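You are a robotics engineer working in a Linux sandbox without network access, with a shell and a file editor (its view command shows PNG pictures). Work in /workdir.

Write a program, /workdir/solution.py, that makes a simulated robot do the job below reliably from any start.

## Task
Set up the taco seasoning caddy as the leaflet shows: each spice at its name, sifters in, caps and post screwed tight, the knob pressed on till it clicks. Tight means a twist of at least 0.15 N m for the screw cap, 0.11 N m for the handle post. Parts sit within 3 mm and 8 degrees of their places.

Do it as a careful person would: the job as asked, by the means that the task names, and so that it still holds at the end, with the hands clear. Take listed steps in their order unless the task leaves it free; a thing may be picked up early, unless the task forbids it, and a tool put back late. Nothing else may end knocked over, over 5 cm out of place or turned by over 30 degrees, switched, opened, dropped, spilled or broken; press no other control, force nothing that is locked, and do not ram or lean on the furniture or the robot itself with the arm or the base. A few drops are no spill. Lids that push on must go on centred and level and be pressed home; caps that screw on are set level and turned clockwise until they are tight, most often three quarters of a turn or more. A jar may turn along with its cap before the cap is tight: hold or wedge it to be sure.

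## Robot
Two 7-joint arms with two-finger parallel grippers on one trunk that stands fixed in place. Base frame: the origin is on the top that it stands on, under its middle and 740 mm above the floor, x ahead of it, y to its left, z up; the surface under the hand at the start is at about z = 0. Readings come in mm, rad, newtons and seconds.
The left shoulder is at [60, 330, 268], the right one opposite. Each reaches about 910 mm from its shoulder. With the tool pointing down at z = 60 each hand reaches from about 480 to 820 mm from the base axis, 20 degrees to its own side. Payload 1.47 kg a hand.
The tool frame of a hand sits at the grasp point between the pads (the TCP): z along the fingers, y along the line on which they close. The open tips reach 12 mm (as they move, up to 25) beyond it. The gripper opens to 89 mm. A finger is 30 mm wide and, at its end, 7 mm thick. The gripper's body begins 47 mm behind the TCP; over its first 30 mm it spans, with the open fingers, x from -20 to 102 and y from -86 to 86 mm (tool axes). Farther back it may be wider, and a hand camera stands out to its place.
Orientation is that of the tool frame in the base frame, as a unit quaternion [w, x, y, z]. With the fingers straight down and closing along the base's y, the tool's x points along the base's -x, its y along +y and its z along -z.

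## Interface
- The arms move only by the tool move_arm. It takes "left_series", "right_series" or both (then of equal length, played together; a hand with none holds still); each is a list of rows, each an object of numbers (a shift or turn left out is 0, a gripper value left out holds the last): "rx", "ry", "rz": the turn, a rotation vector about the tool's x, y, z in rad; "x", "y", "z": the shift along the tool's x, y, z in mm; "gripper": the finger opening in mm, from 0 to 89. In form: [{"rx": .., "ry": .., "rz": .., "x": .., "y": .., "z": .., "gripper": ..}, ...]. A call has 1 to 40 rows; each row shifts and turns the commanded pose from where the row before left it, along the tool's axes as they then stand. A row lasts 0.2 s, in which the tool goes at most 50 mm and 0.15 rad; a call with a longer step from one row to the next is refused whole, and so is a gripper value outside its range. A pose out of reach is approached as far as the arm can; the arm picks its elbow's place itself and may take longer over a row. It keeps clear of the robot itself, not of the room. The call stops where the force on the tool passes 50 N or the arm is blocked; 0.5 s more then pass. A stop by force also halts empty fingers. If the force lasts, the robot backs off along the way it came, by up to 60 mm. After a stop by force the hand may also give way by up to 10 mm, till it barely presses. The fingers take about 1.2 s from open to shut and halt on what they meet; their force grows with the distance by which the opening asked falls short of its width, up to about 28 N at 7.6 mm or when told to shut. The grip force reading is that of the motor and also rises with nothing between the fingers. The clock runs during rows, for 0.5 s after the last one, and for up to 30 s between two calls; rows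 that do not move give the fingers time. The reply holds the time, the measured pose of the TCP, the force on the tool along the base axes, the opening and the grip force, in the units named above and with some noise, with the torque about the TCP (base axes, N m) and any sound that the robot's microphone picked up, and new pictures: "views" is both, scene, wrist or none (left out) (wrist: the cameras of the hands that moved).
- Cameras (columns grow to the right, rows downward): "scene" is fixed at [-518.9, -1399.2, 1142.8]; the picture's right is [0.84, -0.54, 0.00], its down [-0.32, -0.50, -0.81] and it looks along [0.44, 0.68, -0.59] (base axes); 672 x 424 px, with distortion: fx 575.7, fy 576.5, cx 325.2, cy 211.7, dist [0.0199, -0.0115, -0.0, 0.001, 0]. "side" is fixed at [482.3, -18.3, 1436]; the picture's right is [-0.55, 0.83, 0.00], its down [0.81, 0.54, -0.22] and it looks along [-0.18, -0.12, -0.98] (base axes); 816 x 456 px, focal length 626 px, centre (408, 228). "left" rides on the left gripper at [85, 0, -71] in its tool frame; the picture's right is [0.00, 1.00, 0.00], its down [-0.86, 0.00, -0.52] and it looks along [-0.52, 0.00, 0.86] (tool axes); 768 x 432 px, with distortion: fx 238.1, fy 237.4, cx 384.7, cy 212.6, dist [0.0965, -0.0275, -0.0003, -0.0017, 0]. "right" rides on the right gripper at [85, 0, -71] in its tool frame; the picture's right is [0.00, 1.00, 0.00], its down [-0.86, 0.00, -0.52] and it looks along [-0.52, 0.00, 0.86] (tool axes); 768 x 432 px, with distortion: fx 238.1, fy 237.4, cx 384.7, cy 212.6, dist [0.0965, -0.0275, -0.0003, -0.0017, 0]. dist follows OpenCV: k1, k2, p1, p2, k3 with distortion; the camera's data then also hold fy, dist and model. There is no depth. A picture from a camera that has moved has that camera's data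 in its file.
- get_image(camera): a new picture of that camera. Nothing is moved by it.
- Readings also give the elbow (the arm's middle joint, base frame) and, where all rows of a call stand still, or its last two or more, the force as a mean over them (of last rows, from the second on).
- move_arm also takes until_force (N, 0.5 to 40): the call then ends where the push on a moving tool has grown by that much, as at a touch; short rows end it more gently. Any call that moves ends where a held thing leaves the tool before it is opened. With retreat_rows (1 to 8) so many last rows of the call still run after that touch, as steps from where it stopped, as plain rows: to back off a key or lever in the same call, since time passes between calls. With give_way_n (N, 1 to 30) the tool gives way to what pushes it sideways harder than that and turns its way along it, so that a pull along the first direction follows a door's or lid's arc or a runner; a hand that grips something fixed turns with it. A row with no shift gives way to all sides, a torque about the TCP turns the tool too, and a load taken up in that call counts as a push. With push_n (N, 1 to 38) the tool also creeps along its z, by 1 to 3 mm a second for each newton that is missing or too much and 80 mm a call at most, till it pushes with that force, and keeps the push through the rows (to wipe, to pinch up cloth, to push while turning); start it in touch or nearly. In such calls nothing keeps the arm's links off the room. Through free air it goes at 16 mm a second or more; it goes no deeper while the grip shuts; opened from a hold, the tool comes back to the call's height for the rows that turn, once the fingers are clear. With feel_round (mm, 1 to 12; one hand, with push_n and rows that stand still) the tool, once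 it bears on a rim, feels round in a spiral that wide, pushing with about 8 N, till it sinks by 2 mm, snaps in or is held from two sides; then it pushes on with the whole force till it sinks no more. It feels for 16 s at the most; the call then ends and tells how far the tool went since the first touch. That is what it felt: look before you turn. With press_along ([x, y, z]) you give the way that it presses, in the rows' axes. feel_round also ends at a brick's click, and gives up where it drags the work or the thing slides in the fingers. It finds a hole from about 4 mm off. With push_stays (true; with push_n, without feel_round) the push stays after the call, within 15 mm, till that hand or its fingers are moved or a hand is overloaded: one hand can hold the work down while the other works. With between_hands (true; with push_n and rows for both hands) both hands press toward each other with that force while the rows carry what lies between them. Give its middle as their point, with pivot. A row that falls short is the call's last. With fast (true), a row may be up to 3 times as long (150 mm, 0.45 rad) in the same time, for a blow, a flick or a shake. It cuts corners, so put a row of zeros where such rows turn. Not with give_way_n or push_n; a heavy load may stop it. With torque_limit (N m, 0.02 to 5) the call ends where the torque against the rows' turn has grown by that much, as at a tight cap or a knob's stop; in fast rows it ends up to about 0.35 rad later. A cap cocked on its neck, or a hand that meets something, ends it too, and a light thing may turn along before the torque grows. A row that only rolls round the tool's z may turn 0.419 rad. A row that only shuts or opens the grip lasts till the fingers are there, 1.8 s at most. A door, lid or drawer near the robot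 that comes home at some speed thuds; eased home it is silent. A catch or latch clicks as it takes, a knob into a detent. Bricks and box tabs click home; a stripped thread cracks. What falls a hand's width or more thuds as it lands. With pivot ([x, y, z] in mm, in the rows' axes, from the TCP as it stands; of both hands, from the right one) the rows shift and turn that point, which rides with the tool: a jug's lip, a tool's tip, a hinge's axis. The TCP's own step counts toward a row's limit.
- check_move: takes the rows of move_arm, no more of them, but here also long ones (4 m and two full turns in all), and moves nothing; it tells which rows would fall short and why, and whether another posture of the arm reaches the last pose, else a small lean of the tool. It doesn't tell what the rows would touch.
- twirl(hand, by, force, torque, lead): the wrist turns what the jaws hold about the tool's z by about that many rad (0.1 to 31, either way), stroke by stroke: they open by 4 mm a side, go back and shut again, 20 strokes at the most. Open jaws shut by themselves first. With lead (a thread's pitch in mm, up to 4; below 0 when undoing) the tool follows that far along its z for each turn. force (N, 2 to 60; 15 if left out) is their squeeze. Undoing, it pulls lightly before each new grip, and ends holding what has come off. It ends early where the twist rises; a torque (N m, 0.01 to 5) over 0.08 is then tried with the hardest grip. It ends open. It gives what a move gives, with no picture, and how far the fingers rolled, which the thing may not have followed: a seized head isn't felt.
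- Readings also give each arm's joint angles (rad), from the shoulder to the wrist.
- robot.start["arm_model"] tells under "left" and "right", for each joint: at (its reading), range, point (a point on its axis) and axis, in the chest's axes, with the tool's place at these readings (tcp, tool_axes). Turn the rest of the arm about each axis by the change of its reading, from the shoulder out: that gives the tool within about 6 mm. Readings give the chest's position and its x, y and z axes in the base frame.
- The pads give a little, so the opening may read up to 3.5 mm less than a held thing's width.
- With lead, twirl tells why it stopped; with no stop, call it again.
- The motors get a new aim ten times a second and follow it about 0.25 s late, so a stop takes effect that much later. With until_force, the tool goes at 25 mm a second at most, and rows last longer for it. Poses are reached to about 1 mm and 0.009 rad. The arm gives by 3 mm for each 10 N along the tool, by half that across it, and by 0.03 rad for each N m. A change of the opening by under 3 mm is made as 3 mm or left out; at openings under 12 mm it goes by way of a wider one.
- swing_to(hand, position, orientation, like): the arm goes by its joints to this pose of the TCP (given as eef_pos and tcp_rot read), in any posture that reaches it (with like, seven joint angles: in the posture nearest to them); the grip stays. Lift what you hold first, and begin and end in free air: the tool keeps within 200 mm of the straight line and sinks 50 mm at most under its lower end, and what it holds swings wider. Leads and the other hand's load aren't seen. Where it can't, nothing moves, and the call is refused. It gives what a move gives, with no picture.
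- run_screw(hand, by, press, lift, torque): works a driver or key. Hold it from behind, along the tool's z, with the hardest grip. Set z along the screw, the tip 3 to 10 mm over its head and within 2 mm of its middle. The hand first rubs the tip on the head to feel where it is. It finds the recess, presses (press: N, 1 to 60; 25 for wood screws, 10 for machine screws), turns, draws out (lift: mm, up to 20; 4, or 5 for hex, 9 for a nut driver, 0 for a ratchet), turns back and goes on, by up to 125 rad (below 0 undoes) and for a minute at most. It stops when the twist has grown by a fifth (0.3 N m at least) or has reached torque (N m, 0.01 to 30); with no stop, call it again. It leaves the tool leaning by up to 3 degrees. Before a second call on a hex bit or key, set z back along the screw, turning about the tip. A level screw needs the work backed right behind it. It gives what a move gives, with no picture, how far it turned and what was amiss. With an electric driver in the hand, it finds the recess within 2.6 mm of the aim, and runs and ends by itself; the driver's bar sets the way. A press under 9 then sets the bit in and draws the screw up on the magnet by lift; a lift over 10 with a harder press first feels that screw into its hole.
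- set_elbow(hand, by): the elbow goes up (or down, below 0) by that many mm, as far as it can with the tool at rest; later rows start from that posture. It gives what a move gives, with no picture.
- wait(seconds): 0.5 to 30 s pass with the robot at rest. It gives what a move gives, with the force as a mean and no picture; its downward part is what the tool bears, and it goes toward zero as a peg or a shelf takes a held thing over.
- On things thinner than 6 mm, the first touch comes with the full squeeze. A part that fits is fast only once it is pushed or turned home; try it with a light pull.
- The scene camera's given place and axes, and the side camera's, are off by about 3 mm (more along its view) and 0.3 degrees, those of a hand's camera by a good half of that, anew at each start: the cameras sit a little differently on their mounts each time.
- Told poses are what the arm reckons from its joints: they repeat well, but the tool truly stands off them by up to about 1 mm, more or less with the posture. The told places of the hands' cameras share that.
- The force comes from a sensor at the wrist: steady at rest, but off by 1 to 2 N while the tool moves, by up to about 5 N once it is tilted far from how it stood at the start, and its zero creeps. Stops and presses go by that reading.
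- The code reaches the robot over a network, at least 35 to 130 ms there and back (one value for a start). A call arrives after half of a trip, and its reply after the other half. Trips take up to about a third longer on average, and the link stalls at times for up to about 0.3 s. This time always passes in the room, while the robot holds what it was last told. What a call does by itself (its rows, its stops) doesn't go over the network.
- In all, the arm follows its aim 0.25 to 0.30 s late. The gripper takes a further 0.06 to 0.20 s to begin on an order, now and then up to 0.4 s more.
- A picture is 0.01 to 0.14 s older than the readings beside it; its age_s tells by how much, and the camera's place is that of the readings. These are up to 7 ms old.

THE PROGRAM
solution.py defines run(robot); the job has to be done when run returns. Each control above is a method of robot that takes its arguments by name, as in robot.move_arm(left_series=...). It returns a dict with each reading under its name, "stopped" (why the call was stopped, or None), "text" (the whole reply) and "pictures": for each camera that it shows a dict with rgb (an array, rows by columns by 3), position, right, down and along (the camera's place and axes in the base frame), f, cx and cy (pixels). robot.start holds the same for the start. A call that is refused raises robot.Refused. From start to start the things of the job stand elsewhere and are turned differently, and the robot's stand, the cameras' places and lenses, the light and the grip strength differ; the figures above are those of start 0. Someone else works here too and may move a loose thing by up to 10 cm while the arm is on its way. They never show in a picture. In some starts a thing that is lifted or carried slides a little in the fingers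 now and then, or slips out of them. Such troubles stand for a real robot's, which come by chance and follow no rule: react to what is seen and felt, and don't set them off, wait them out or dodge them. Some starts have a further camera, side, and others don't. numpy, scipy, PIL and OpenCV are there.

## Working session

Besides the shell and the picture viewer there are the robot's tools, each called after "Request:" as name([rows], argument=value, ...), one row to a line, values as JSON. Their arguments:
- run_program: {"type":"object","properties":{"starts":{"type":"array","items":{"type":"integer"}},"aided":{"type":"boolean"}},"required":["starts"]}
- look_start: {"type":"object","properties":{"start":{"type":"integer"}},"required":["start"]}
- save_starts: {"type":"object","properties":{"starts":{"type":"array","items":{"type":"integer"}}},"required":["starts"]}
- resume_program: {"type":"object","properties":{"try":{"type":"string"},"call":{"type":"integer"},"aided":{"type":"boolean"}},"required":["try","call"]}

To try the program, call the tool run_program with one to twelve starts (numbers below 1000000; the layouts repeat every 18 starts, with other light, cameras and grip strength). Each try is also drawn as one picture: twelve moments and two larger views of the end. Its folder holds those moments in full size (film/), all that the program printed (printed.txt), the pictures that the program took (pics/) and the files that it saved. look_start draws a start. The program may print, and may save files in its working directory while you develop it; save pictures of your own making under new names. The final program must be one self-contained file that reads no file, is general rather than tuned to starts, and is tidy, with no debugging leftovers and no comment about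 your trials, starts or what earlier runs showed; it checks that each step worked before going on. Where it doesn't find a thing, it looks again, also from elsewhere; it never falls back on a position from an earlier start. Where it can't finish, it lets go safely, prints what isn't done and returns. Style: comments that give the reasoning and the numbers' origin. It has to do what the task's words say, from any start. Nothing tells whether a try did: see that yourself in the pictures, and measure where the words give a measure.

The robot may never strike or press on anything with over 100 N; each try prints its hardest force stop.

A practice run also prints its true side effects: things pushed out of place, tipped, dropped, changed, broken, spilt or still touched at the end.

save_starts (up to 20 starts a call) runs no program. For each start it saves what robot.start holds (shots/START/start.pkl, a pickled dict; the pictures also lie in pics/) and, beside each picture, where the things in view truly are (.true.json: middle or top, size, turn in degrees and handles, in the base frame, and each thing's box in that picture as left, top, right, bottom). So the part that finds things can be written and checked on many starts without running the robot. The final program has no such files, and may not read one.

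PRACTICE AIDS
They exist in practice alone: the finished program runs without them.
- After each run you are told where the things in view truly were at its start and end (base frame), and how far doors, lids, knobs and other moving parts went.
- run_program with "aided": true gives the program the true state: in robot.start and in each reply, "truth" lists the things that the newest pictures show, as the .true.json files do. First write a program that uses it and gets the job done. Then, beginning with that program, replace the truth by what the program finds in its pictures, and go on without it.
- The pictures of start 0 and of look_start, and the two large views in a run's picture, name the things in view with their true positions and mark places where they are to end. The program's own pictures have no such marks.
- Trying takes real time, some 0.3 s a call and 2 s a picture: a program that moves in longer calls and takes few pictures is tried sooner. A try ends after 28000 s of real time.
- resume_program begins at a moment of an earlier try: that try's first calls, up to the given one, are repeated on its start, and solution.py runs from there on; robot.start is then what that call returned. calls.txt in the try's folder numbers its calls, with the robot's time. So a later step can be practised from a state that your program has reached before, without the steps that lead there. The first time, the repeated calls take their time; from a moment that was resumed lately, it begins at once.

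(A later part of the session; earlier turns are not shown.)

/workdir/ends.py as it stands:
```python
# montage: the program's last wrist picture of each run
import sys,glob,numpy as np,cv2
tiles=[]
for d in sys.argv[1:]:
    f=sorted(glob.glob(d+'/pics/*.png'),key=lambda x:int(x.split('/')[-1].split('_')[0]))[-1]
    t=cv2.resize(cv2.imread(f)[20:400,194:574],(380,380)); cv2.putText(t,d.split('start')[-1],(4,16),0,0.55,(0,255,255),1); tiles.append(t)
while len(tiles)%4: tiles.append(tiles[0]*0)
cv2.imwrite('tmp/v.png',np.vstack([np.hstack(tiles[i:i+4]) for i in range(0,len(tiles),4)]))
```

Request:
run_program(starts=[329774,955271,325993,195047,119109,164234])

```text
start 329774: the program ran to its end; ended at 1312 s after 674 calls; force stops 0; side effects: none; picture: runs/038_start329774/film.png
truly, at the start (base frame, mm): chilli shaker middle [414.0, 183.0, 48.0], turned -18.0 degrees; cumin shaker middle [229.0, 295.0, 48.0], turned -36.0 degrees; paprika shaker middle [178.0, 119.0, 48.0], turned 16.0 degrees; garlic shaker middle [249.0, 118.0, 48.0], turned 40.0 degrees; oregano shaker middle [306.0, 307.0, 48.0], turned -5.0 degrees; sifter insert middle [160.0, -252.0, 12.0], turned 28.0 degrees; sifter insert middle [202.0, -315.0, 14.0], turned -90.0 degrees; sifter insert middle [202.0, -390.0, 14.0], turned -90.0 degrees; sifter insert middle [249.0, -207.0, 14.0], turned 29.0 degrees; sifter insert middle [258.0, -339.0, 14.0], turned 60.0 degrees; screw cap middle [333.0, -240.0, 19.0], turned -90.0 degrees; screw cap middle [338.0, -326.0, 19.0], turned -6.0 degrees; screw cap middle [273.0, -414.0, 19.0], turned 52.0 degrees; screw cap middle [434.0, -229.0, 19.0], turned -57.0 degrees; screw cap middle [398.0, -315.0, 19.0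], turned -90.0 degrees; handle post middle [390.0, 290.0, 76.0], turned -90.0 degrees
truly, at the end (base frame, mm): chilli shaker middle [230.0, -50.0, 63.0], turned -2.0 degrees; cumin shaker middle [275.0, -112.0, 63.0], turned -21.0 degrees; paprika shaker middle [349.0, -89.0, 63.0], turned -127.0 degrees; garlic shaker middle [349.0, -11.0, 63.0], turned 33.0 degrees; oregano shaker middle [275.0, 13.0, 63.0], turned -75.0 degrees; sifter insert middle [348.0, -11.0, 104.0], turned -102.0 degrees; sifter insert middle [275.0, 13.0, 103.0], turned -89.0 degrees; sifter insert middle [275.0, -113.0, 103.0], turned -97.0 degrees; sifter insert middle [230.0, -49.0, 103.0], turned 26.0 degrees; sifter insert middle [349.0, -89.0, 103.0], turned 52.0 degrees; screw cap middle [230.0, -50.0, 102.0], turned 169.0 degrees; screw cap middle [349.0, -89.0, 102.0], turned -111.0 degrees; screw cap middle [275.0, 13.0, 102.0], turned -32.0 degrees; screw cap middle [349.0, -11.0, 102.0], turned -143.0 degrees; screw cap middle [275.0, -112.0, 102.0], turned 165.0 degrees; handle post middle [295.0, -50.0, 91.0], turned 28.0 degrees
the PAPRIKA slipped in the fingers; looking again
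the PAPRIKA slipped in the fingers; looking again
the PAPRIKA was set down for a better grasp; looking again
the sifter is not where it was seen; looking again
the sifter was set down for a better grasp; looking again
The caddy is set up.

start 955271: the program ran to its end; ended at 1072 s after 505 calls; force stops 0; side effects: none; picture: runs/038_start955271/film.png
truly, at the start (base frame, mm): chilli shaker middle [405.0, 256.0, 48.0], turned 89.0 degrees; cumin shaker middle [245.0, 242.0, 48.0], turned 49.0 degrees; paprika shaker middle [177.0, 59.0, 41.0], turned 176.0 degrees; garlic shaker middle [263.0, 98.0, 48.0], turned 46.0 degrees; oregano shaker middle [478.0, 145.0, 48.0], turned 162.0 degrees; sifter insert middle [279.0, -293.0, 14.0], turned -92.0 degrees; sifter insert middle [243.0, -348.0, 14.0], turned 30.0 degrees; sifter insert middle [252.0, -440.0, 14.0], turned -90.0 degrees; sifter insert middle [175.0, -355.0, 7.0], turned -113.0 degrees; sifter insert middle [174.0, -273.0, 7.0], turned 157.0 degrees; screw cap middle [383.0, -290.0, 19.0], turned -90.0 degrees; screw cap middle [383.0, -365.0, 19.0], turned -90.0 degrees; screw cap middle [319.0, -473.0, 19.0], turned -119.0 degrees; screw cap middle [448.0, -290.0, 19.0], turned -90.0 degrees; screw cap middle [457.0, -417.0, 19.0], turned -22.0 degrees; handle post middle [462.0, 238.0, 76.0], turned -91.0 degrees
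truly, at the end (base frame, mm): chilli shaker middle [279.0, -99.0, 63.0], turned 178.0 degrees; cumin shaker middle [324.0, -162.0, 63.0], turned 70.0 degrees; paprika shaker middle [398.0, -138.0, 63.0], turned 142.0 degrees; garlic shaker middle [398.0, -61.0, 63.0], turned 34.0 degrees; oregano shaker middle [324.0, -36.0, 63.0], turned -164.0 degrees; sifter insert middle [399.0, -138.0, 103.0], turned -107.0 degrees; sifter insert middle [279.0, -99.0, 103.0], turned 26.0 degrees; sifter insert middle [324.0, -163.0, 103.0], turned -94.0 degrees; sifter insert middle [324.0, -37.0, 103.0], turned 158.0 degrees; screw cap middle [398.0, -61.0, 102.0], turned 173.0 degrees; screw cap middle [398.0, -138.0, 102.0], turned 158.0 degrees; screw cap middle [324.0, -36.0, 102.0], turned 139.0 degrees; screw cap middle [279.0, -99.0, 102.0], turned 168.0 degrees; screw cap middle [324.0, -162.0, 102.0], turned -100.0 degrees; handle post middle [345.0, -99.0, 91.0], turned 26.0 degrees; handle knob middle [345.0, -99.0, 159.0], turned 71.0 degrees
The caddy is set up.

start 325993: the program ran to its end; ended at 1053 s after 538 calls; force stops 0; side effects: none; picture: runs/038_start325993/film.png
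truly, at the start (base frame, mm): chilli shaker middle [456.0, 119.0, 48.0], turned 12.0 degrees; cumin shaker middle [181.0, 247.0, 41.0], turned 159.0 degrees; paprika shaker middle [175.0, 92.0, 41.0], turned -77.0 degrees; garlic shaker middle [329.0, 216.0, 48.0], turned -99.0 degrees; oregano shaker middle [466.0, 181.0, 48.0], turned 175.0 degrees; sifter insert middle [289.0, -310.0, 14.0], turned 105.0 degrees; sifter insert middle [252.0, -365.0, 14.0], turned -90.0 degrees; sifter insert middle [176.0, -333.0, 7.0], turned -85.0 degrees; sifter insert middle [174.0, -272.0, 7.0], turned 69.0 degrees; sifter insert middle [315.0, -413.0, 14.0], turned -32.0 degrees; screw cap middle [383.0, -290.0, 19.0], turned -90.0 degrees; screw cap middle [383.0, -365.0, 19.0], turned -90.0 degrees; screw cap middle [356.0, -486.0, 17.0], turned 124.0 degrees; screw cap middle [448.0, -290.0, 19.0], turned -90.0 degrees; screw cap middle [480.0, -374.0, 19.0], turned 33.0 degrees; handle post middle [465.0, 245.0, 76.0], turned -97.0 degrees
truly, at the end (base frame, mm): chilli shaker middle [279.0, -100.0, 63.0], turned -1.0 degrees; cumin shaker middle [325.0, -163.0, 63.0], turned 162.0 degrees; paprika shaker middle [399.0, -139.0, 63.0], turned -127.0 degrees; garlic shaker middle [398.0, -62.0, 63.0], turned -55.0 degrees; oregano shaker middle [325.0, -37.0, 63.0], turned -165.0 degrees; sifter insert middle [325.0, -162.0, 103.0], turned 106.0 degrees; sifter insert middle [279.0, -100.0, 104.0], turned -99.0 degrees; sifter insert middle [399.0, -61.0, 103.0], turned -79.0 degrees; sifter insert middle [325.0, -37.0, 103.0], turned 69.0 degrees; sifter insert middle [399.0, -139.0, 103.0], turned -16.0 degrees; screw cap middle [325.0, -163.0, 102.0], turned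 165.0 degrees; screw cap middle [399.0, -139.0, 102.0], turned 159.0 degrees; screw cap middle [325.0, -37.0, 102.0], turned 64.0 degrees; screw cap middle [279.0, -100.0, 102.0], turned -180.0 degrees; screw cap middle [398.0, -62.0, 102.0], turned -56.0 degrees; handle post middle [345.0, -100.0, 91.0], turned -45.0 degrees
the CUMIN slipped in the fingers; looking again
The caddy is set up.

start 195047: the program ran to its end; ended at 965 s after 490 calls; force stops 0; side effects: none; picture: runs/038_start195047/film.png
truly, at the start (base frame, mm): chilli shaker middle [367.0, 251.0, 48.0], turned -59.0 degrees; cumin shaker middle [200.0, 336.0, 45.0], turned 9.0 degrees; paprika shaker middle [270.0, 265.0, 48.0], turned -90.0 degrees; garlic shaker middle [177.0, 148.0, 41.0], turned 46.0 degrees; oregano shaker middle [468.0, 272.0, 48.0], turned -94.0 degrees; sifter insert middle [319.0, -346.0, 14.0], turned -15.0 degrees; sifter insert middle [177.0, -172.0, 7.0], turned -90.0 degrees; sifter insert middle [249.0, -191.0, 14.0], turned -49.0 degrees; sifter insert middle [317.0, -190.0, 14.0], turned -90.0 degrees; sifter insert middle [262.0, -287.0, 14.0], turned 51.0 degrees; screw cap middle [383.0, -190.0, 19.0], turned -90.0 degrees; screw cap middle [383.0, -265.0, 19.0], turned -90.0 degrees; screw cap middle [397.0, -365.0, 19.0], turned -31.0 degrees; screw cap middle [481.0, -198.0, 19.0], turned 127.0 degrees; screw cap middle [448.0, -265.0, 19.0], turned -90.0 degrees; handle post middle [440.0, 340.0, 76.0], turned -90.0 degrees
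truly, at the end (base frame, mm): chilli shaker middle [279.0, 1.0, 63.0], turned -91.0 degrees; cumin shaker middle [325.0, -62.0, 63.0], turned -108.0 degrees; paprika shaker middle [398.0, -38.0, 63.0], turned -128.0 degrees; garlic shaker middle [398.0, 39.0, 63.0], turned 33.0 degrees; oregano shaker middle [325.0, 63.0, 63.0], turned -73.0 degrees; sifter insert middle [280.0, 1.0, 103.0], turned -17.0 degrees; sifter insert middle [325.0, 63.0, 103.0], turned -92.0 degrees; sifter insert middle [326.0, -62.0, 103.0], turned -53.0 degrees; sifter insert middle [399.0, -38.0, 103.0], turned -99.0 degrees; sifter insert middle [399.0, 39.0, 103.0], turned 55.0 degrees; screw cap middle [279.0, 1.0, 102.0], turned 172.0 degrees; screw cap middle [398.0, 39.0, 102.0], turned 171.0 degrees; screw cap middle [398.0, -38.0, 102.0], turned -141.0 degrees; screw cap middle [325.0, 63.0, 102.0], turned 43.0 degrees; screw cap middle [325.0, -62.0, 102.0], turned 172.0 degrees; handle post middle [345.0, 0.0, 91.0], turned -77.0 degrees
The caddy is set up.

start 119109: the program ran to its end; ended at 1183 s after 568 calls; force stops 0; side effects: none; picture: runs/038_start119109/film.png
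truly, at the start (base frame, mm): chilli shaker middle [459.0, 248.0, 48.0], turned -32.0 degrees; cumin shaker middle [182.0, 318.0, 21.0], turned 131.0 degrees; paprika shaker middle [171.0, 189.0, 41.0], turned -128.0 degrees; garlic shaker middle [296.0, 252.0, 48.0], turned 171.0 degrees; oregano shaker middle [383.0, 253.0, 48.0], turned -104.0 degrees; sifter insert middle [245.0, -348.0, 14.0], turned -129.0 degrees; sifter insert middle [252.0, -265.0, 14.0], turned -90.0 degrees; sifter insert middle [182.0, -149.0, 7.0], turned -176.0 degrees; sifter insert middle [262.0, -162.0, 14.0], turned -33.0 degrees; sifter insert middle [309.0, -303.0, 14.0], turned 93.0 degrees; screw cap middle [383.0, -190.0, 19.0], turned -90.0 degrees; screw cap middle [383.0, -265.0, 19.0], turned -90.0 degrees; screw cap middle [372.0, -419.0, 12.0], turned 71.0 degrees; screw cap middle [476.0, -172.0, 19.0], turned -72.0 degrees; screw cap middle [457.0, -327.0, 19.0], turned 118.0 degrees; handle post middle [448.0, 347.0, 76.0], turned -91.0 degrees
truly, at the end (base frame, mm): chilli shaker middle [277.0, 2.0, 63.0], turned -1.0 degrees; cumin shaker middle [322.0, -61.0, 63.0], turned 71.0 degrees; paprika shaker middle [396.0, -37.0, 63.0], turned -128.0 degrees; garlic shaker middle [396.0, 40.0, 63.0], turned 123.0 degrees; oregano shaker middle [323.0, 64.0, 63.0], turned -74.0 degrees; sifter insert middle [396.0, 41.0, 103.0], turned -127.0 degrees; sifter insert middle [323.0, -61.0, 103.0], turned -99.0 degrees; sifter insert middle [322.0, 65.0, 103.0], turned -174.0 degrees; sifter insert middle [396.0, -37.0, 103.0], turned -41.0 degrees; sifter insert middle [277.0, 2.0, 103.0], turned 121.0 degrees; screw cap middle [322.0, -61.0, 102.0], turned 161.0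 degrees; screw cap middle [396.0, -37.0, 102.0], turned 158.0 degrees; screw cap middle [323.0, 64.0, 102.0], turned -24.0 degrees; screw cap middle [396.0, 40.0, 102.0], turned -170.0 degrees; screw cap middle [277.0, 2.0, 102.0], turned 18.0 degrees; handle post middle [343.0, 2.0, 91.0], turned 55.0 degrees
the CUMIN was set down for a better grasp; looking again
the CUMIN was set down for a better grasp; looking again
The caddy is set up.

start 164234: the program ran to its end; ended at 1037 s after 492 calls; force stops 0; side effects: none; picture: runs/038_start164234/film.png
truly, at the start (base frame, mm): chilli shaker middle [459.0, 175.0, 48.0], turned -152.0 degrees; cumin shaker middle [320.0, 340.0, 48.0], turned -145.0 degrees; paprika shaker middle [223.0, 239.0, 48.0], turned 111.0 degrees; garlic shaker middle [169.0, 162.0, 41.0], turned -114.0 degrees; oregano shaker middle [471.0, 249.0, 48.0], turned 104.0 degrees; sifter insert middle [224.0, -164.0, 14.0], turned -172.0 degrees; sifter insert middle [173.0, -144.0, 7.0], turned -176.0 degrees; sifter insert middle [290.0, -319.0, 14.0], turned 64.0 degrees; sifter insert middle [223.0, -227.0, 14.0], turned -27.0 degrees; sifter insert middle [301.0, -156.0, 14.0], turned -46.0 degrees; screw cap middle [383.0, -190.0, 19.0], turned -90.0 degrees; screw cap middle [383.0, -265.0, 19.0], turned -90.0 degrees; screw cap middle [337.0, -419.0, 12.0], turned 93.0 degrees; screw cap middle [492.0, -196.0, 17.0], turned 105.0 degrees; screw cap middle [448.0, -265.0, 19.0], turned -90.0 degrees; handle post middle [440.0, 340.0, 76.0], turned -90.0 degrees
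truly, at the end (base frame, mm): chilli shaker middle [279.0, 0.0, 63.0], turned 179.0 degrees; cumin shaker middle [325.0, -62.0, 63.0], turned -109.0 degrees; paprika shaker middle [398.0, -39.0, 63.0], turned 144.0 degrees; garlic shaker middle [399.0, 39.0, 63.0], turned -145.0 degrees; oregano shaker middle [325.0, 63.0, 63.0], turned 104.0 degrees; sifter insert middle [325.0, -62.0, 103.0], turned -178.0 degrees; sifter insert middle [325.0, 64.0, 103.0], turned -177.0 degrees; sifter insert middle [399.0, -38.0, 103.0], turned 59.0 degrees; sifter insert middle [399.0, 40.0, 103.0], turned -22.0 degrees; sifter insert middle [280.0, 1.0, 103.0], turned -48.0 degrees; screw cap middle [279.0, 0.0, 102.0], turned -161.0 degrees; screw cap middle [398.0, -39.0, 102.0], turned 169.0 degrees; screw cap middle [399.0, 39.0, 102.0], turned 30.0 degrees; screw cap middle [325.0, 63.0, 102.0], turned 4.0 degrees; screw cap middle [325.0, -62.0, 102.0], turned 168.0 degrees; handle post middle [345.0, 0.0, 91.0], turned 58.0 degrees
The caddy is set up.
```

```bash
cd /workdir && python3 ends.py runs/038_start*
```

```text
(no output)
```

View /workdir/tmp/v.png

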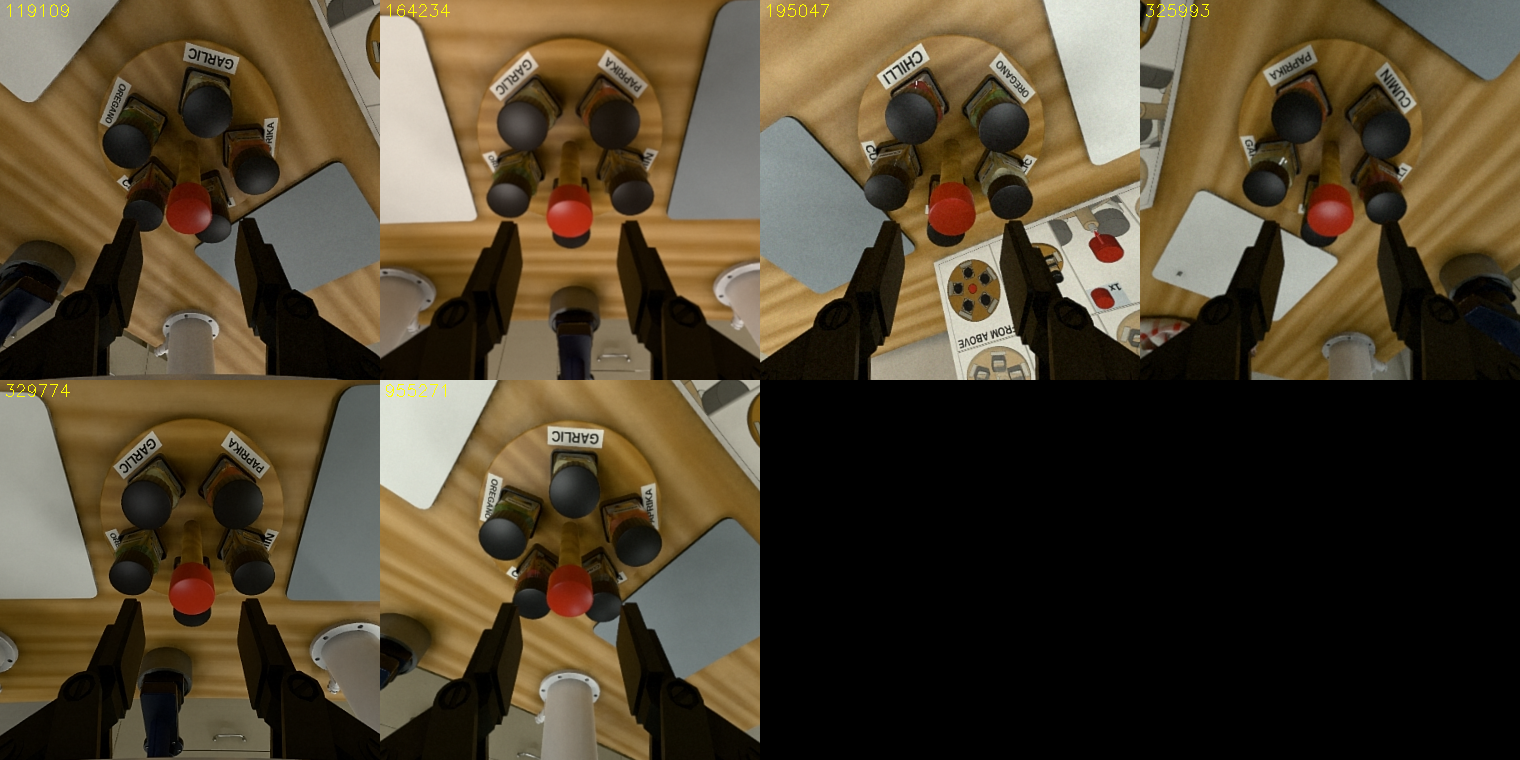

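Request:
run_program(starts=[957742,873660,880822,424538,579579,267090,214531])

```text
start 957742: the program ran to its end; ended at 1049 s after 529 calls; force stops 0; side effects: none; picture: runs/039_start957742/film.png
truly, at the start (base frame, mm): chilli shaker middle [393.0, 328.0, 48.0], turned -105.0 degrees; cumin shaker middle [313.0, 326.0, 48.0], turned -16.0 degrees; paprika shaker middle [171.0, 187.0, 41.0], turned -88.0 degrees; garlic shaker middle [286.0, 254.0, 48.0], turned -156.0 degrees; oregano shaker middle [462.0, 173.0, 48.0], turned -51.0 degrees; sifter insert middle [174.0, -221.0, 7.0], turned 153.0 degrees; sifter insert middle [246.0, -288.0, 14.0], turned -173.0 degrees; sifter insert middle [313.0, -318.0, 14.0], turned -119.0 degrees; sifter insert middle [279.0, -218.0, 14.0], turned -179.0 degrees; sifter insert middle [317.0, -265.0, 14.0], turned -90.0 degrees; screw cap middle [383.0, -190.0, 19.0], turned -90.0 degrees; screw cap middle [383.0, -265.0, 19.0], turned -90.0 degrees; screw cap middle [383.0, -340.0, 19.0], turned -90.0 degrees; screw cap middle [479.0, -191.0, 19.0], turned 165.0 degrees; screw cap middle [492.0, -272.0, 17.0], turned -166.0 degrees; handle post middle [468.0, 330.0, 76.0], turned -94.0 degrees
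truly, at the end (base frame, mm): chilli shaker middle [279.0, 0.0, 63.0], turned -91.0 degrees; cumin shaker middle [325.0, -63.0, 63.0], turned -109.0 degrees; paprika shaker middle [399.0, -39.0, 63.0], turned -127.0 degrees; garlic shaker middle [399.0, 39.0, 63.0], turned -145.0 degrees; oregano shaker middle [325.0, 63.0, 63.0], turned -74.0 degrees; sifter insert middle [325.0, 64.0, 103.0], turned 156.0 degrees; sifter insert middle [399.0, 39.0, 103.0], turned -169.0 degrees; sifter insert middle [325.0, -62.0, 103.0], turned -79.0 degrees; sifter insert middle [279.0, 0.0, 103.0], turned 176.0 degrees; sifter insert middle [399.0, -38.0, 103.0], turned -97.0 degrees; screw cap middle [399.0, -39.0, 102.0], turned 167.0 degrees; screw cap middle [325.0, -63.0, 102.0], turned 168.0 degrees; screw cap middle [279.0, 0.0, 102.0], turned 169.0 degrees; screw cap middle [399.0, 39.0, 102.0], turned 85.0 degrees; screw cap middle [325.0, 63.0, 102.0], turned -42.0 degrees; handle post middle [345.0, 0.0, 91.0], turned 38.0 degrees
the cap was set down for a better grasp; looking again
The caddy is set up.

start 873660: the program ran to its end; ended at 990 s after 493 calls; force stops 0; side effects: none; picture: runs/039_start873660/film.png
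truly, at the start (base frame, mm): chilli shaker middle [494.0, 205.0, 46.0], turned 45.0 degrees; cumin shaker middle [189.0, 279.0, 41.0], turned 136.0 degrees; paprika shaker middle [190.0, 167.0, 41.0], turned 90.0 degrees; garlic shaker middle [315.0, 216.0, 48.0], turned 70.0 degrees; oregano shaker middle [465.0, 122.0, 48.0], turned 113.0 degrees; sifter insert middle [256.0, -391.0, 14.0], turned 49.0 degrees; sifter insert middle [174.0, -248.0, 7.0], turned 87.0 degrees; sifter insert middle [270.0, -312.0, 14.0], turned 3.0 degrees; sifter insert middle [313.0, -247.0, 14.0], turned 90.0 degrees; sifter insert middle [317.0, -315.0, 14.0], turned -90.0 degrees; screw cap middle [383.0, -240.0, 19.0], turned -90.0 degrees; screw cap middle [383.0, -315.0, 19.0], turned -90.0 degrees; screw cap middle [370.0, -417.0, 19.0], turned -162.0 degrees; screw cap middle [448.0, -240.0, 19.0], turned -90.0 degrees; screw cap middle [469.0, -320.0, 19.0], turned -86.0 degrees; handle post middle [440.0, 290.0, 76.0], turned -90.0 degrees
truly, at the end (base frame, mm): chilli shaker middle [279.0, -50.0, 63.0], turned -2.0 degrees; cumin shaker middle [325.0, -112.0, 63.0], turned -110.0 degrees; paprika shaker middle [399.0, -89.0, 63.0], turned 52.0 degrees; garlic shaker middle [398.0, -12.0, 63.0], turned 35.0 degrees; oregano shaker middle [325.0, 13.0, 63.0], turned 106.0 degrees; sifter insert middle [399.0, -12.0, 103.0], turned 55.0 degrees; sifter insert middle [325.0, 13.0, 103.0], turned 95.0 degrees; sifter insert middle [325.0, -112.0, 103.0], turned -2.0 degrees; sifter insert middle [399.0, -88.0, 103.0], turned 81.0 degrees; sifter insert middle [279.0, -49.0, 103.0], turned -93.0 degrees; screw cap middle [279.0, -50.0, 102.0], turned 169.0 degrees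; screw cap middle [325.0, -112.0, 102.0], turned -165.0 degrees; screw cap middle [398.0, -12.0, 102.0], turned 103.0 degrees; screw cap middle [399.0, -89.0, 102.0], turned 158.0 degrees; screw cap middle [325.0, 13.0, 102.0], turned 179.0 degrees; handle post middle [345.0, -50.0, 91.0], turned 26.0 degrees
The caddy is set up.

start 880822: the program ran to its end; ended at 1032 s after 519 calls; force stops 0; side effects: none; picture: runs/039_start880822/film.png
truly, at the start (base frame, mm): chilli shaker middle [439.0, 295.0, 48.0], turned -57.0 degrees; cumin shaker middle [175.0, 426.0, 41.0], turned -47.0 degrees; paprika shaker middle [282.0, 370.0, 48.0], turned -72.0 degrees; garlic shaker middle [206.0, 308.0, 45.0], turned -76.0 degrees; oregano shaker middle [407.0, 378.0, 48.0], turned -129.0 degrees; sifter insert middle [240.0, -55.0, 14.0], turned 17.0 degrees; sifter insert middle [248.0, -132.0, 14.0], turned 98.0 degrees; sifter insert middle [303.0, -221.0, 14.0], turned 13.0 degrees; sifter insert middle [245.0, -234.0, 14.0], turned 29.0 degrees; sifter insert middle [317.0, -165.0, 14.0], turned -90.0 degrees; screw cap middle [383.0, -90.0, 19.0], turned -90.0 degrees; screw cap middle [383.0, -165.0, 19.0], turned -90.0 degrees; screw cap middle [373.0, -293.0, 16.0], turned -36.0 degrees; screw cap middle [448.0, -90.0, 19.0], turned -90.0 degrees; screw cap middle [461.0, -159.0, 19.0], turned -118.0 degrees; handle post middle [441.0, 456.0, 76.0], turned -89.0 degrees
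truly, at the end (base frame, mm): chilli shaker middle [279.0, 100.0, 63.0], turned -92.0 degrees; cumin shaker middle [325.0, 38.0, 63.0], turned -110.0 degrees; paprika shaker middle [398.0, 62.0, 63.0], turned -38.0 degrees; garlic shaker middle [398.0, 139.0, 63.0], turned -56.0 degrees; oregano shaker middle [325.0, 163.0, 63.0], turned -165.0 degrees; sifter insert middle [325.0, 164.0, 103.0], turned 17.0 degrees; sifter insert middle [398.0, 62.0, 103.0], turned 90.0 degrees; sifter insert middle [325.0, 38.0, 103.0], turned 10.0 degrees; sifter insert middle [398.0, 139.0, 103.0], turned 35.0 degrees; sifter insert middle [279.0, 101.0, 103.0], turned -92.0 degrees; screw cap middle [398.0, 62.0, 102.0], turned 162.0 degrees; screw cap middle [325.0, 163.0, 102.0], turned 170.0 degrees; screw cap middle [279.0, 100.0, 102.0], turned -77.0 degrees; screw cap middle [398.0, 139.0, 102.0], turned 172.0 degrees; screw cap middle [325.0, 38.0, 102.0], turned 134.0 degrees; handle post middle [345.0, 101.0, 91.0], turned 27.0 degrees
the cap is not where it was seen; looking again
The caddy is set up.

start 424538: the program ran to its end; ended at 1243 s after 636 calls; force stops 0; side effects: none; picture: runs/039_start424538/film.png
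truly, at the start (base frame, mm): chilli shaker middle [531.0, 188.0, 21.0], turned 3.0 degrees; cumin shaker middle [325.0, 248.0, 48.0], turned -166.0 degrees; paprika shaker middle [302.0, 127.0, 48.0], turned 70.0 degrees; garlic shaker middle [170.0, 193.0, 41.0], turned -176.0 degrees; oregano shaker middle [452.0, 108.0, 48.0], turned 64.0 degrees; sifter insert middle [263.0, -272.0, 14.0], turned -81.0 degrees; sifter insert middle [246.0, -390.0, 14.0], turned 177.0 degrees; sifter insert middle [252.0, -440.0, 14.0], turned -90.0 degrees; sifter insert middle [306.0, -435.0, 14.0], turned -82.0 degrees; sifter insert middle [182.0, -344.0, 7.0], turned -7.0 degrees; screw cap middle [383.0, -290.0, 19.0], turned -90.0 degrees; screw cap middle [396.0, -369.0, 19.0], turned 86.0 degrees; screw cap middle [311.0, -517.0, 12.0], turned 53.0 degrees; screw cap middle [448.0, -290.0, 19.0], turned -90.0 degrees; screw cap middle [464.0, -358.0, 19.0], turned -157.0 degrees; handle post middle [440.0, 240.0, 76.0], turned -90.0 degrees
truly, at the end (base frame, mm): chilli shaker middle [280.0, -100.0, 63.0], turned -91.0 degrees; cumin shaker middle [325.0, -163.0, 63.0], turned 162.0 degrees; paprika shaker middle [399.0, -139.0, 63.0], turned 52.0 degrees; garlic shaker middle [399.0, -61.0, 63.0], turned -146.0 degrees; oregano shaker middle [325.0, -38.0, 63.0], turned 108.0 degrees; sifter insert middle [325.0, -163.0, 104.0], turned -89.0 degrees; sifter insert middle [399.0, -61.0, 103.0], turned -179.0 degrees; sifter insert middle [399.0, -139.0, 103.0], turned -97.0 degrees; sifter insert middle [280.0, -100.0, 104.0], turned -84.0 degrees; sifter insert middle [324.0, -38.0, 103.0], turned -8.0 degrees; screw cap middle [399.0, -139.0, 102.0], turned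 162.0 degrees; screw cap middle [325.0, -163.0, 102.0], turned -7.0 degrees; screw cap middle [325.0, -38.0, 102.0], turned -44.0 degrees; screw cap middle [280.0, -100.0, 102.0], turned 179.0 degrees; screw cap middle [399.0, -61.0, 102.0], turned 106.0 degrees; handle post middle [345.0, -100.0, 91.0], turned -49.0 degrees
the GARLIC is not where it was seen; looking again
the CHILLI was set down for a better grasp; looking again
there is no free way for the GARLIC; looking again
the CHILLI was set down for a better grasp; looking again
The caddy is set up.

start 579579: the program ran to its end; ended at 1029 s after 551 calls; force stops 0; side effects: none; picture: runs/039_start579579/film.png
truly, at the start (base frame, mm): chilli shaker middle [416.0, 487.0, 48.0], turned 52.0 degrees; cumin shaker middle [270.0, 540.0, 48.0], turned -92.0 degrees; paprika shaker middle [328.0, 475.0, 48.0], turned 43.0 degrees; garlic shaker middle [164.0, 488.0, 41.0], turned -33.0 degrees; oregano shaker middle [457.0, 393.0, 48.0], turned -146.0 degrees; sifter insert middle [252.0, 38.0, 14.0], turned 107.0 degrees; sifter insert middle [172.0, -36.0, 7.0], turned -61.0 degrees; sifter insert middle [284.0, -128.0, 14.0], turned -30.0 degrees; sifter insert middle [313.0, 46.0, 14.0], turned 95.0 degrees; sifter insert middle [317.0, -65.0, 14.0], turned -90.0 degrees; screw cap middle [383.0, 10.0, 19.0], turned -90.0 degrees; screw cap middle [383.0, -65.0, 19.0], turned -90.0 degrees; screw cap middle [352.0, -162.0, 19.0], turned -179.0 degrees; screw cap middle [463.0, 12.0, 19.0], turned 109.0 degrees; screw cap middle [448.0, -65.0, 19.0], turned -90.0 degrees; handle post middle [440.0, 543.0, 76.0], turned -89.0 degrees
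truly, at the end (base frame, mm): chilli shaker middle [279.0, 200.0, 63.0], turned 88.0 degrees; cumin shaker middle [325.0, 137.0, 63.0], turned -110.0 degrees; paprika shaker middle [399.0, 161.0, 63.0], turned 52.0 degrees; garlic shaker middle [399.0, 239.0, 63.0], turned -55.0 degrees; oregano shaker middle [325.0, 263.0, 63.0], turned -163.0 degrees; sifter insert middle [399.0, 238.0, 103.0], turned 112.0 degrees; sifter insert middle [325.0, 263.0, 103.0], turned -59.0 degrees; sifter insert middle [398.0, 161.0, 103.0], turned -43.0 degrees; sifter insert middle [279.0, 201.0, 103.0], turned 93.0 degrees; sifter insert middle [325.0, 138.0, 103.0], turned -81.0 degrees; screw cap middle [325.0, 263.0, 102.0], turned 171.0 degrees; screw cap middle [399.0, 161.0, 102.0], turned 177.0 degrees; screw cap middle [279.0, 200.0, 102.0], turned 80.0 degrees; screw cap middle [399.0, 239.0, 102.0], turned 16.0 degrees; screw cap middle [325.0, 137.0, 102.0], turned 166.0 degrees; handle post middle [345.0, 200.0, 91.0], turned 10.0 degrees
the CUMIN is not where it was seen; looking again
the knob is not where it was seen; looking again
The caddy is set up.

start 267090: the program ran to its end; ended at 1021 s after 490 calls; force stops 0; side effects: none; picture: runs/039_start267090/film.png
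truly, at the start (base frame, mm): chilli shaker middle [364.0, 345.0, 48.0], turned -85.0 degrees; cumin shaker middle [178.0, 339.0, 41.0], turned -46.0 degrees; paprika shaker middle [282.0, 235.0, 48.0], turned 19.0 degrees; garlic shaker middle [166.0, 219.0, 41.0], turned 124.0 degrees; oregano shaker middle [450.0, 272.0, 48.0], turned 87.0 degrees; sifter insert middle [299.0, -203.0, 14.0], turned 50.0 degrees; sifter insert middle [175.0, -147.0, 7.0], turned 120.0 degrees; sifter insert middle [242.0, -289.0, 14.0], turned -4.0 degrees; sifter insert middle [300.0, -353.0, 14.0], turned 89.0 degrees; sifter insert middle [174.0, -228.0, 7.0], turned -26.0 degrees; screw cap middle [383.0, -190.0, 19.0], turned -90.0 degrees; screw cap middle [383.0, -265.0, 19.0], turned -90.0 degrees; screw cap middle [408.0, -397.0, 15.0], turned 24.0 degrees; screw cap middle [448.0, -190.0, 19.0], turned -90.0 degrees; screw cap middle [474.0, -297.0, 19.0], turned -44.0 degrees; handle post middle [458.0, 345.0, 76.0], turned -93.0 degrees
truly, at the end (base frame, mm): chilli shaker middle [279.0, 0.0, 63.0], turned 177.0 degrees; cumin shaker middle [325.0, -63.0, 63.0], turned -110.0 degrees; paprika shaker middle [399.0, -38.0, 63.0], turned -35.0 degrees; garlic shaker middle [399.0, 39.0, 63.0], turned 125.0 degrees; oregano shaker middle [325.0, 63.0, 63.0], turned 105.0 degrees; sifter insert middle [280.0, 1.0, 103.0], turned 47.0 degrees; sifter insert middle [324.0, 63.0, 103.0], turned 122.0 degrees; sifter insert middle [325.0, -63.0, 103.0], turned -9.0 degrees; sifter insert middle [399.0, -38.0, 103.0], turned 85.0 degrees; sifter insert middle [399.0, 39.0, 103.0], turned -21.0 degrees; screw cap middle [399.0, -38.0, 102.0], turned 169.0 degrees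; screw cap middle [325.0, -63.0, 102.0], turned 168.0 degrees; screw cap middle [325.0, 63.0, 102.0], turned -19.0 degrees; screw cap middle [279.0, 0.0, 102.0], turned 180.0 degrees; screw cap middle [399.0, 39.0, 102.0], turned -142.0 degrees; handle post middle [345.0, 0.0, 91.0], turned 39.0 degrees
The caddy is set up.

start 214531: the program ran to its end; ended at 1082 s after 547 calls; force stops 0; side effects: none; picture: runs/039_start214531/film.png
truly, at the start (base frame, mm): chilli shaker middle [324.0, 392.0, 48.0], turned 112.0 degrees; cumin shaker middle [139.0, 411.0, 41.0], turned -173.0 degrees; paprika shaker middle [233.0, 353.0, 48.0], turned 13.0 degrees; garlic shaker middle [152.0, 237.0, 45.0], turned -102.0 degrees; oregano shaker middle [418.0, 309.0, 48.0], turned 39.0 degrees; sifter insert middle [191.0, -121.0, 14.0], turned -46.0 degrees; sifter insert middle [126.0, -154.0, 7.0], turned -118.0 degrees; sifter insert middle [202.0, -290.0, 14.0], turned -90.0 degrees; sifter insert middle [267.0, -140.0, 14.0], turned -90.0 degrees; sifter insert middle [263.0, -244.0, 14.0], turned -94.0 degrees; screw cap middle [333.0, -140.0, 19.0], turned -90.0 degrees; screw cap middle [333.0, -215.0, 19.0], turned -90.0 degrees; screw cap middle [313.0, -366.0, 12.0], turned 80.0 degrees; screw cap middle [398.0, -140.0, 19.0], turned -90.0 degrees; screw cap middle [398.0, -215.0, 19.0], turned -90.0 degrees; handle post middle [390.0, 390.0, 76.0], turned -90.0 degrees
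truly, at the end (base frame, mm): chilli shaker middle [229.0, 50.0, 63.0], turned -1.0 degrees; cumin shaker middle [275.0, -13.0, 63.0], turned 162.0 degrees; paprika shaker middle [348.0, 12.0, 63.0], turned 53.0 degrees; garlic shaker middle [349.0, 89.0, 63.0], turned -145.0 degrees; oregano shaker middle [275.0, 113.0, 63.0], turned 16.0 degrees; sifter insert middle [276.0, -13.0, 103.0], turned -49.0 degrees; sifter insert middle [349.0, 89.0, 103.0], turned -113.0 degrees; sifter insert middle [275.0, 113.0, 103.0], turned -90.0 degrees; sifter insert middle [349.0, 12.0, 103.0], turned -97.0 degrees; sifter insert middle [229.0, 50.0, 103.0], turned -96.0 degrees; screw cap middle [275.0, -13.0, 102.0], turned -176.0 degrees; screw cap middle [349.0, 89.0, 102.0], turned -152.0 degrees; screw cap middle [275.0, 113.0, 102.0], turned 43.0 degrees; screw cap middle [229.0, 50.0, 102.0], turned -177.0 degrees; screw cap middle [348.0, 12.0, 102.0], turned 162.0 degrees; handle post middle [295.0, 50.0, 91.0], turned 53.0 degrees
the PAPRIKA is not where it was seen; looking again
the sifter is not where it was seen; looking again
The caddy is set up.
```

```bash
cd /workdir && python3 ends.py runs/039_start* && for d in runs/038_* runs/039_*; do cmp -s solution.py $d/solution.py && echo -n "same " || echo -n "DIFF "; done; echo; grep -nE "open\(|pickle|truth|runs/|start[0-9]|TODO|debug" solution.py | head; grep -n "print(" solution.py
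```

```text
same same same same same same same same same same same same same 
2084:                    print(f'{trouble}; looking again')
2097:            print(f'Stopped: {trouble}')
2099:    print('Not done: ' + ', '.join(missing) if missing else 'The caddy is set up.')
```

View /workdir/tmp/v.png

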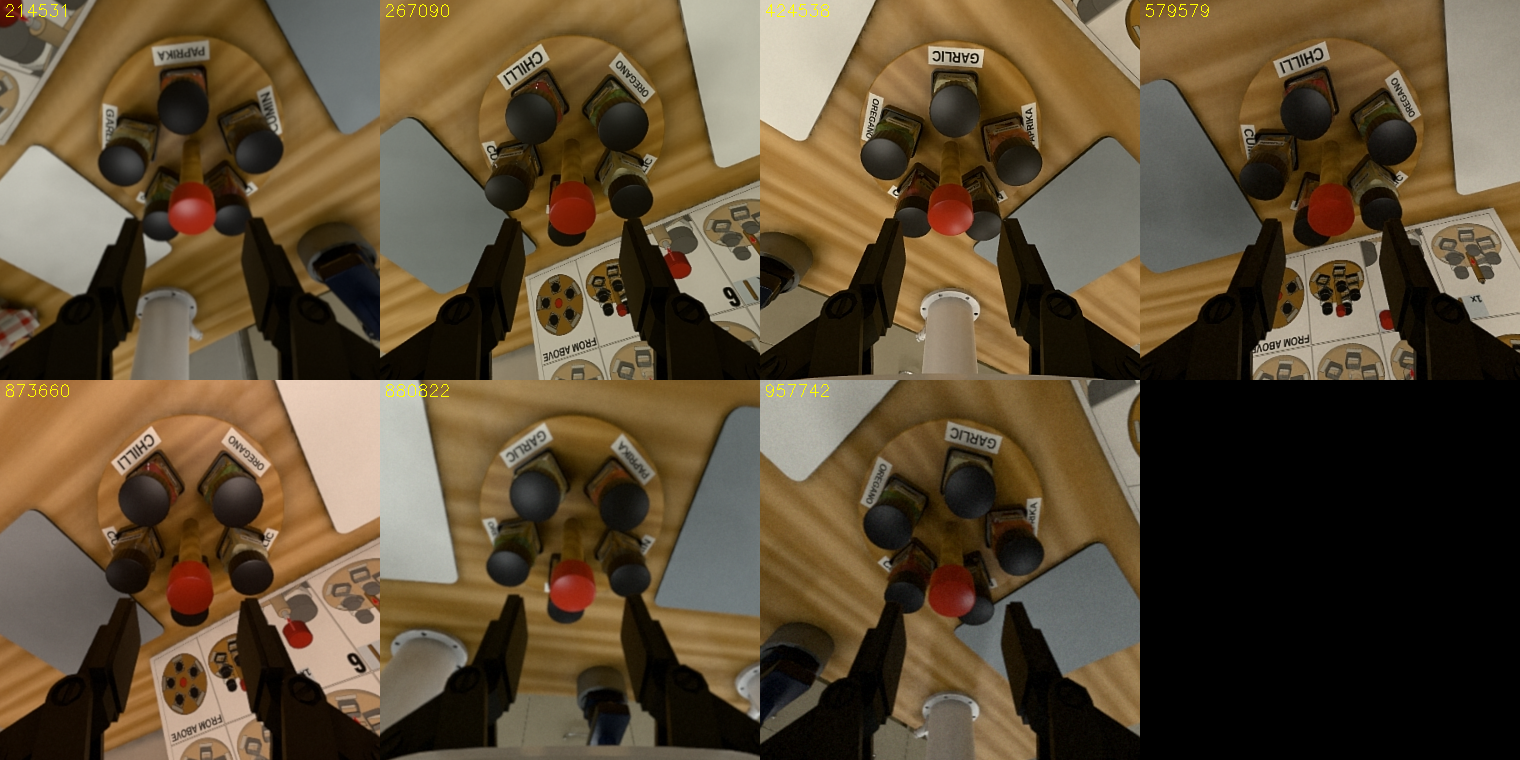

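```bash
cd /workdir && cmp solution.py tmp/final_038.py && echo identical && wc -l solution.py && python3 -c "import ast;t=ast.parse(open('solution.py').read());print([n.name for n in t.body if isinstance(n,ast.FunctionDef) and n.name=='run'])" && grep -nE "open\(|pickle|truth|imwrite|np\.load|np\.save|\.true\.json" solution.py | head -20; grep -nE "^(import|from) " solution.py
```

```text
identical
2099 solution.py
['run']
5:import contextlib
6:import functools
7:import itertools
9:import cv2
10:import numpy as np
11:from PIL import Image, ImageDraw, ImageFont
12:from scipy.optimize import linear_sum_assignment
13:from scipy.spatial.transform import Rotation
```

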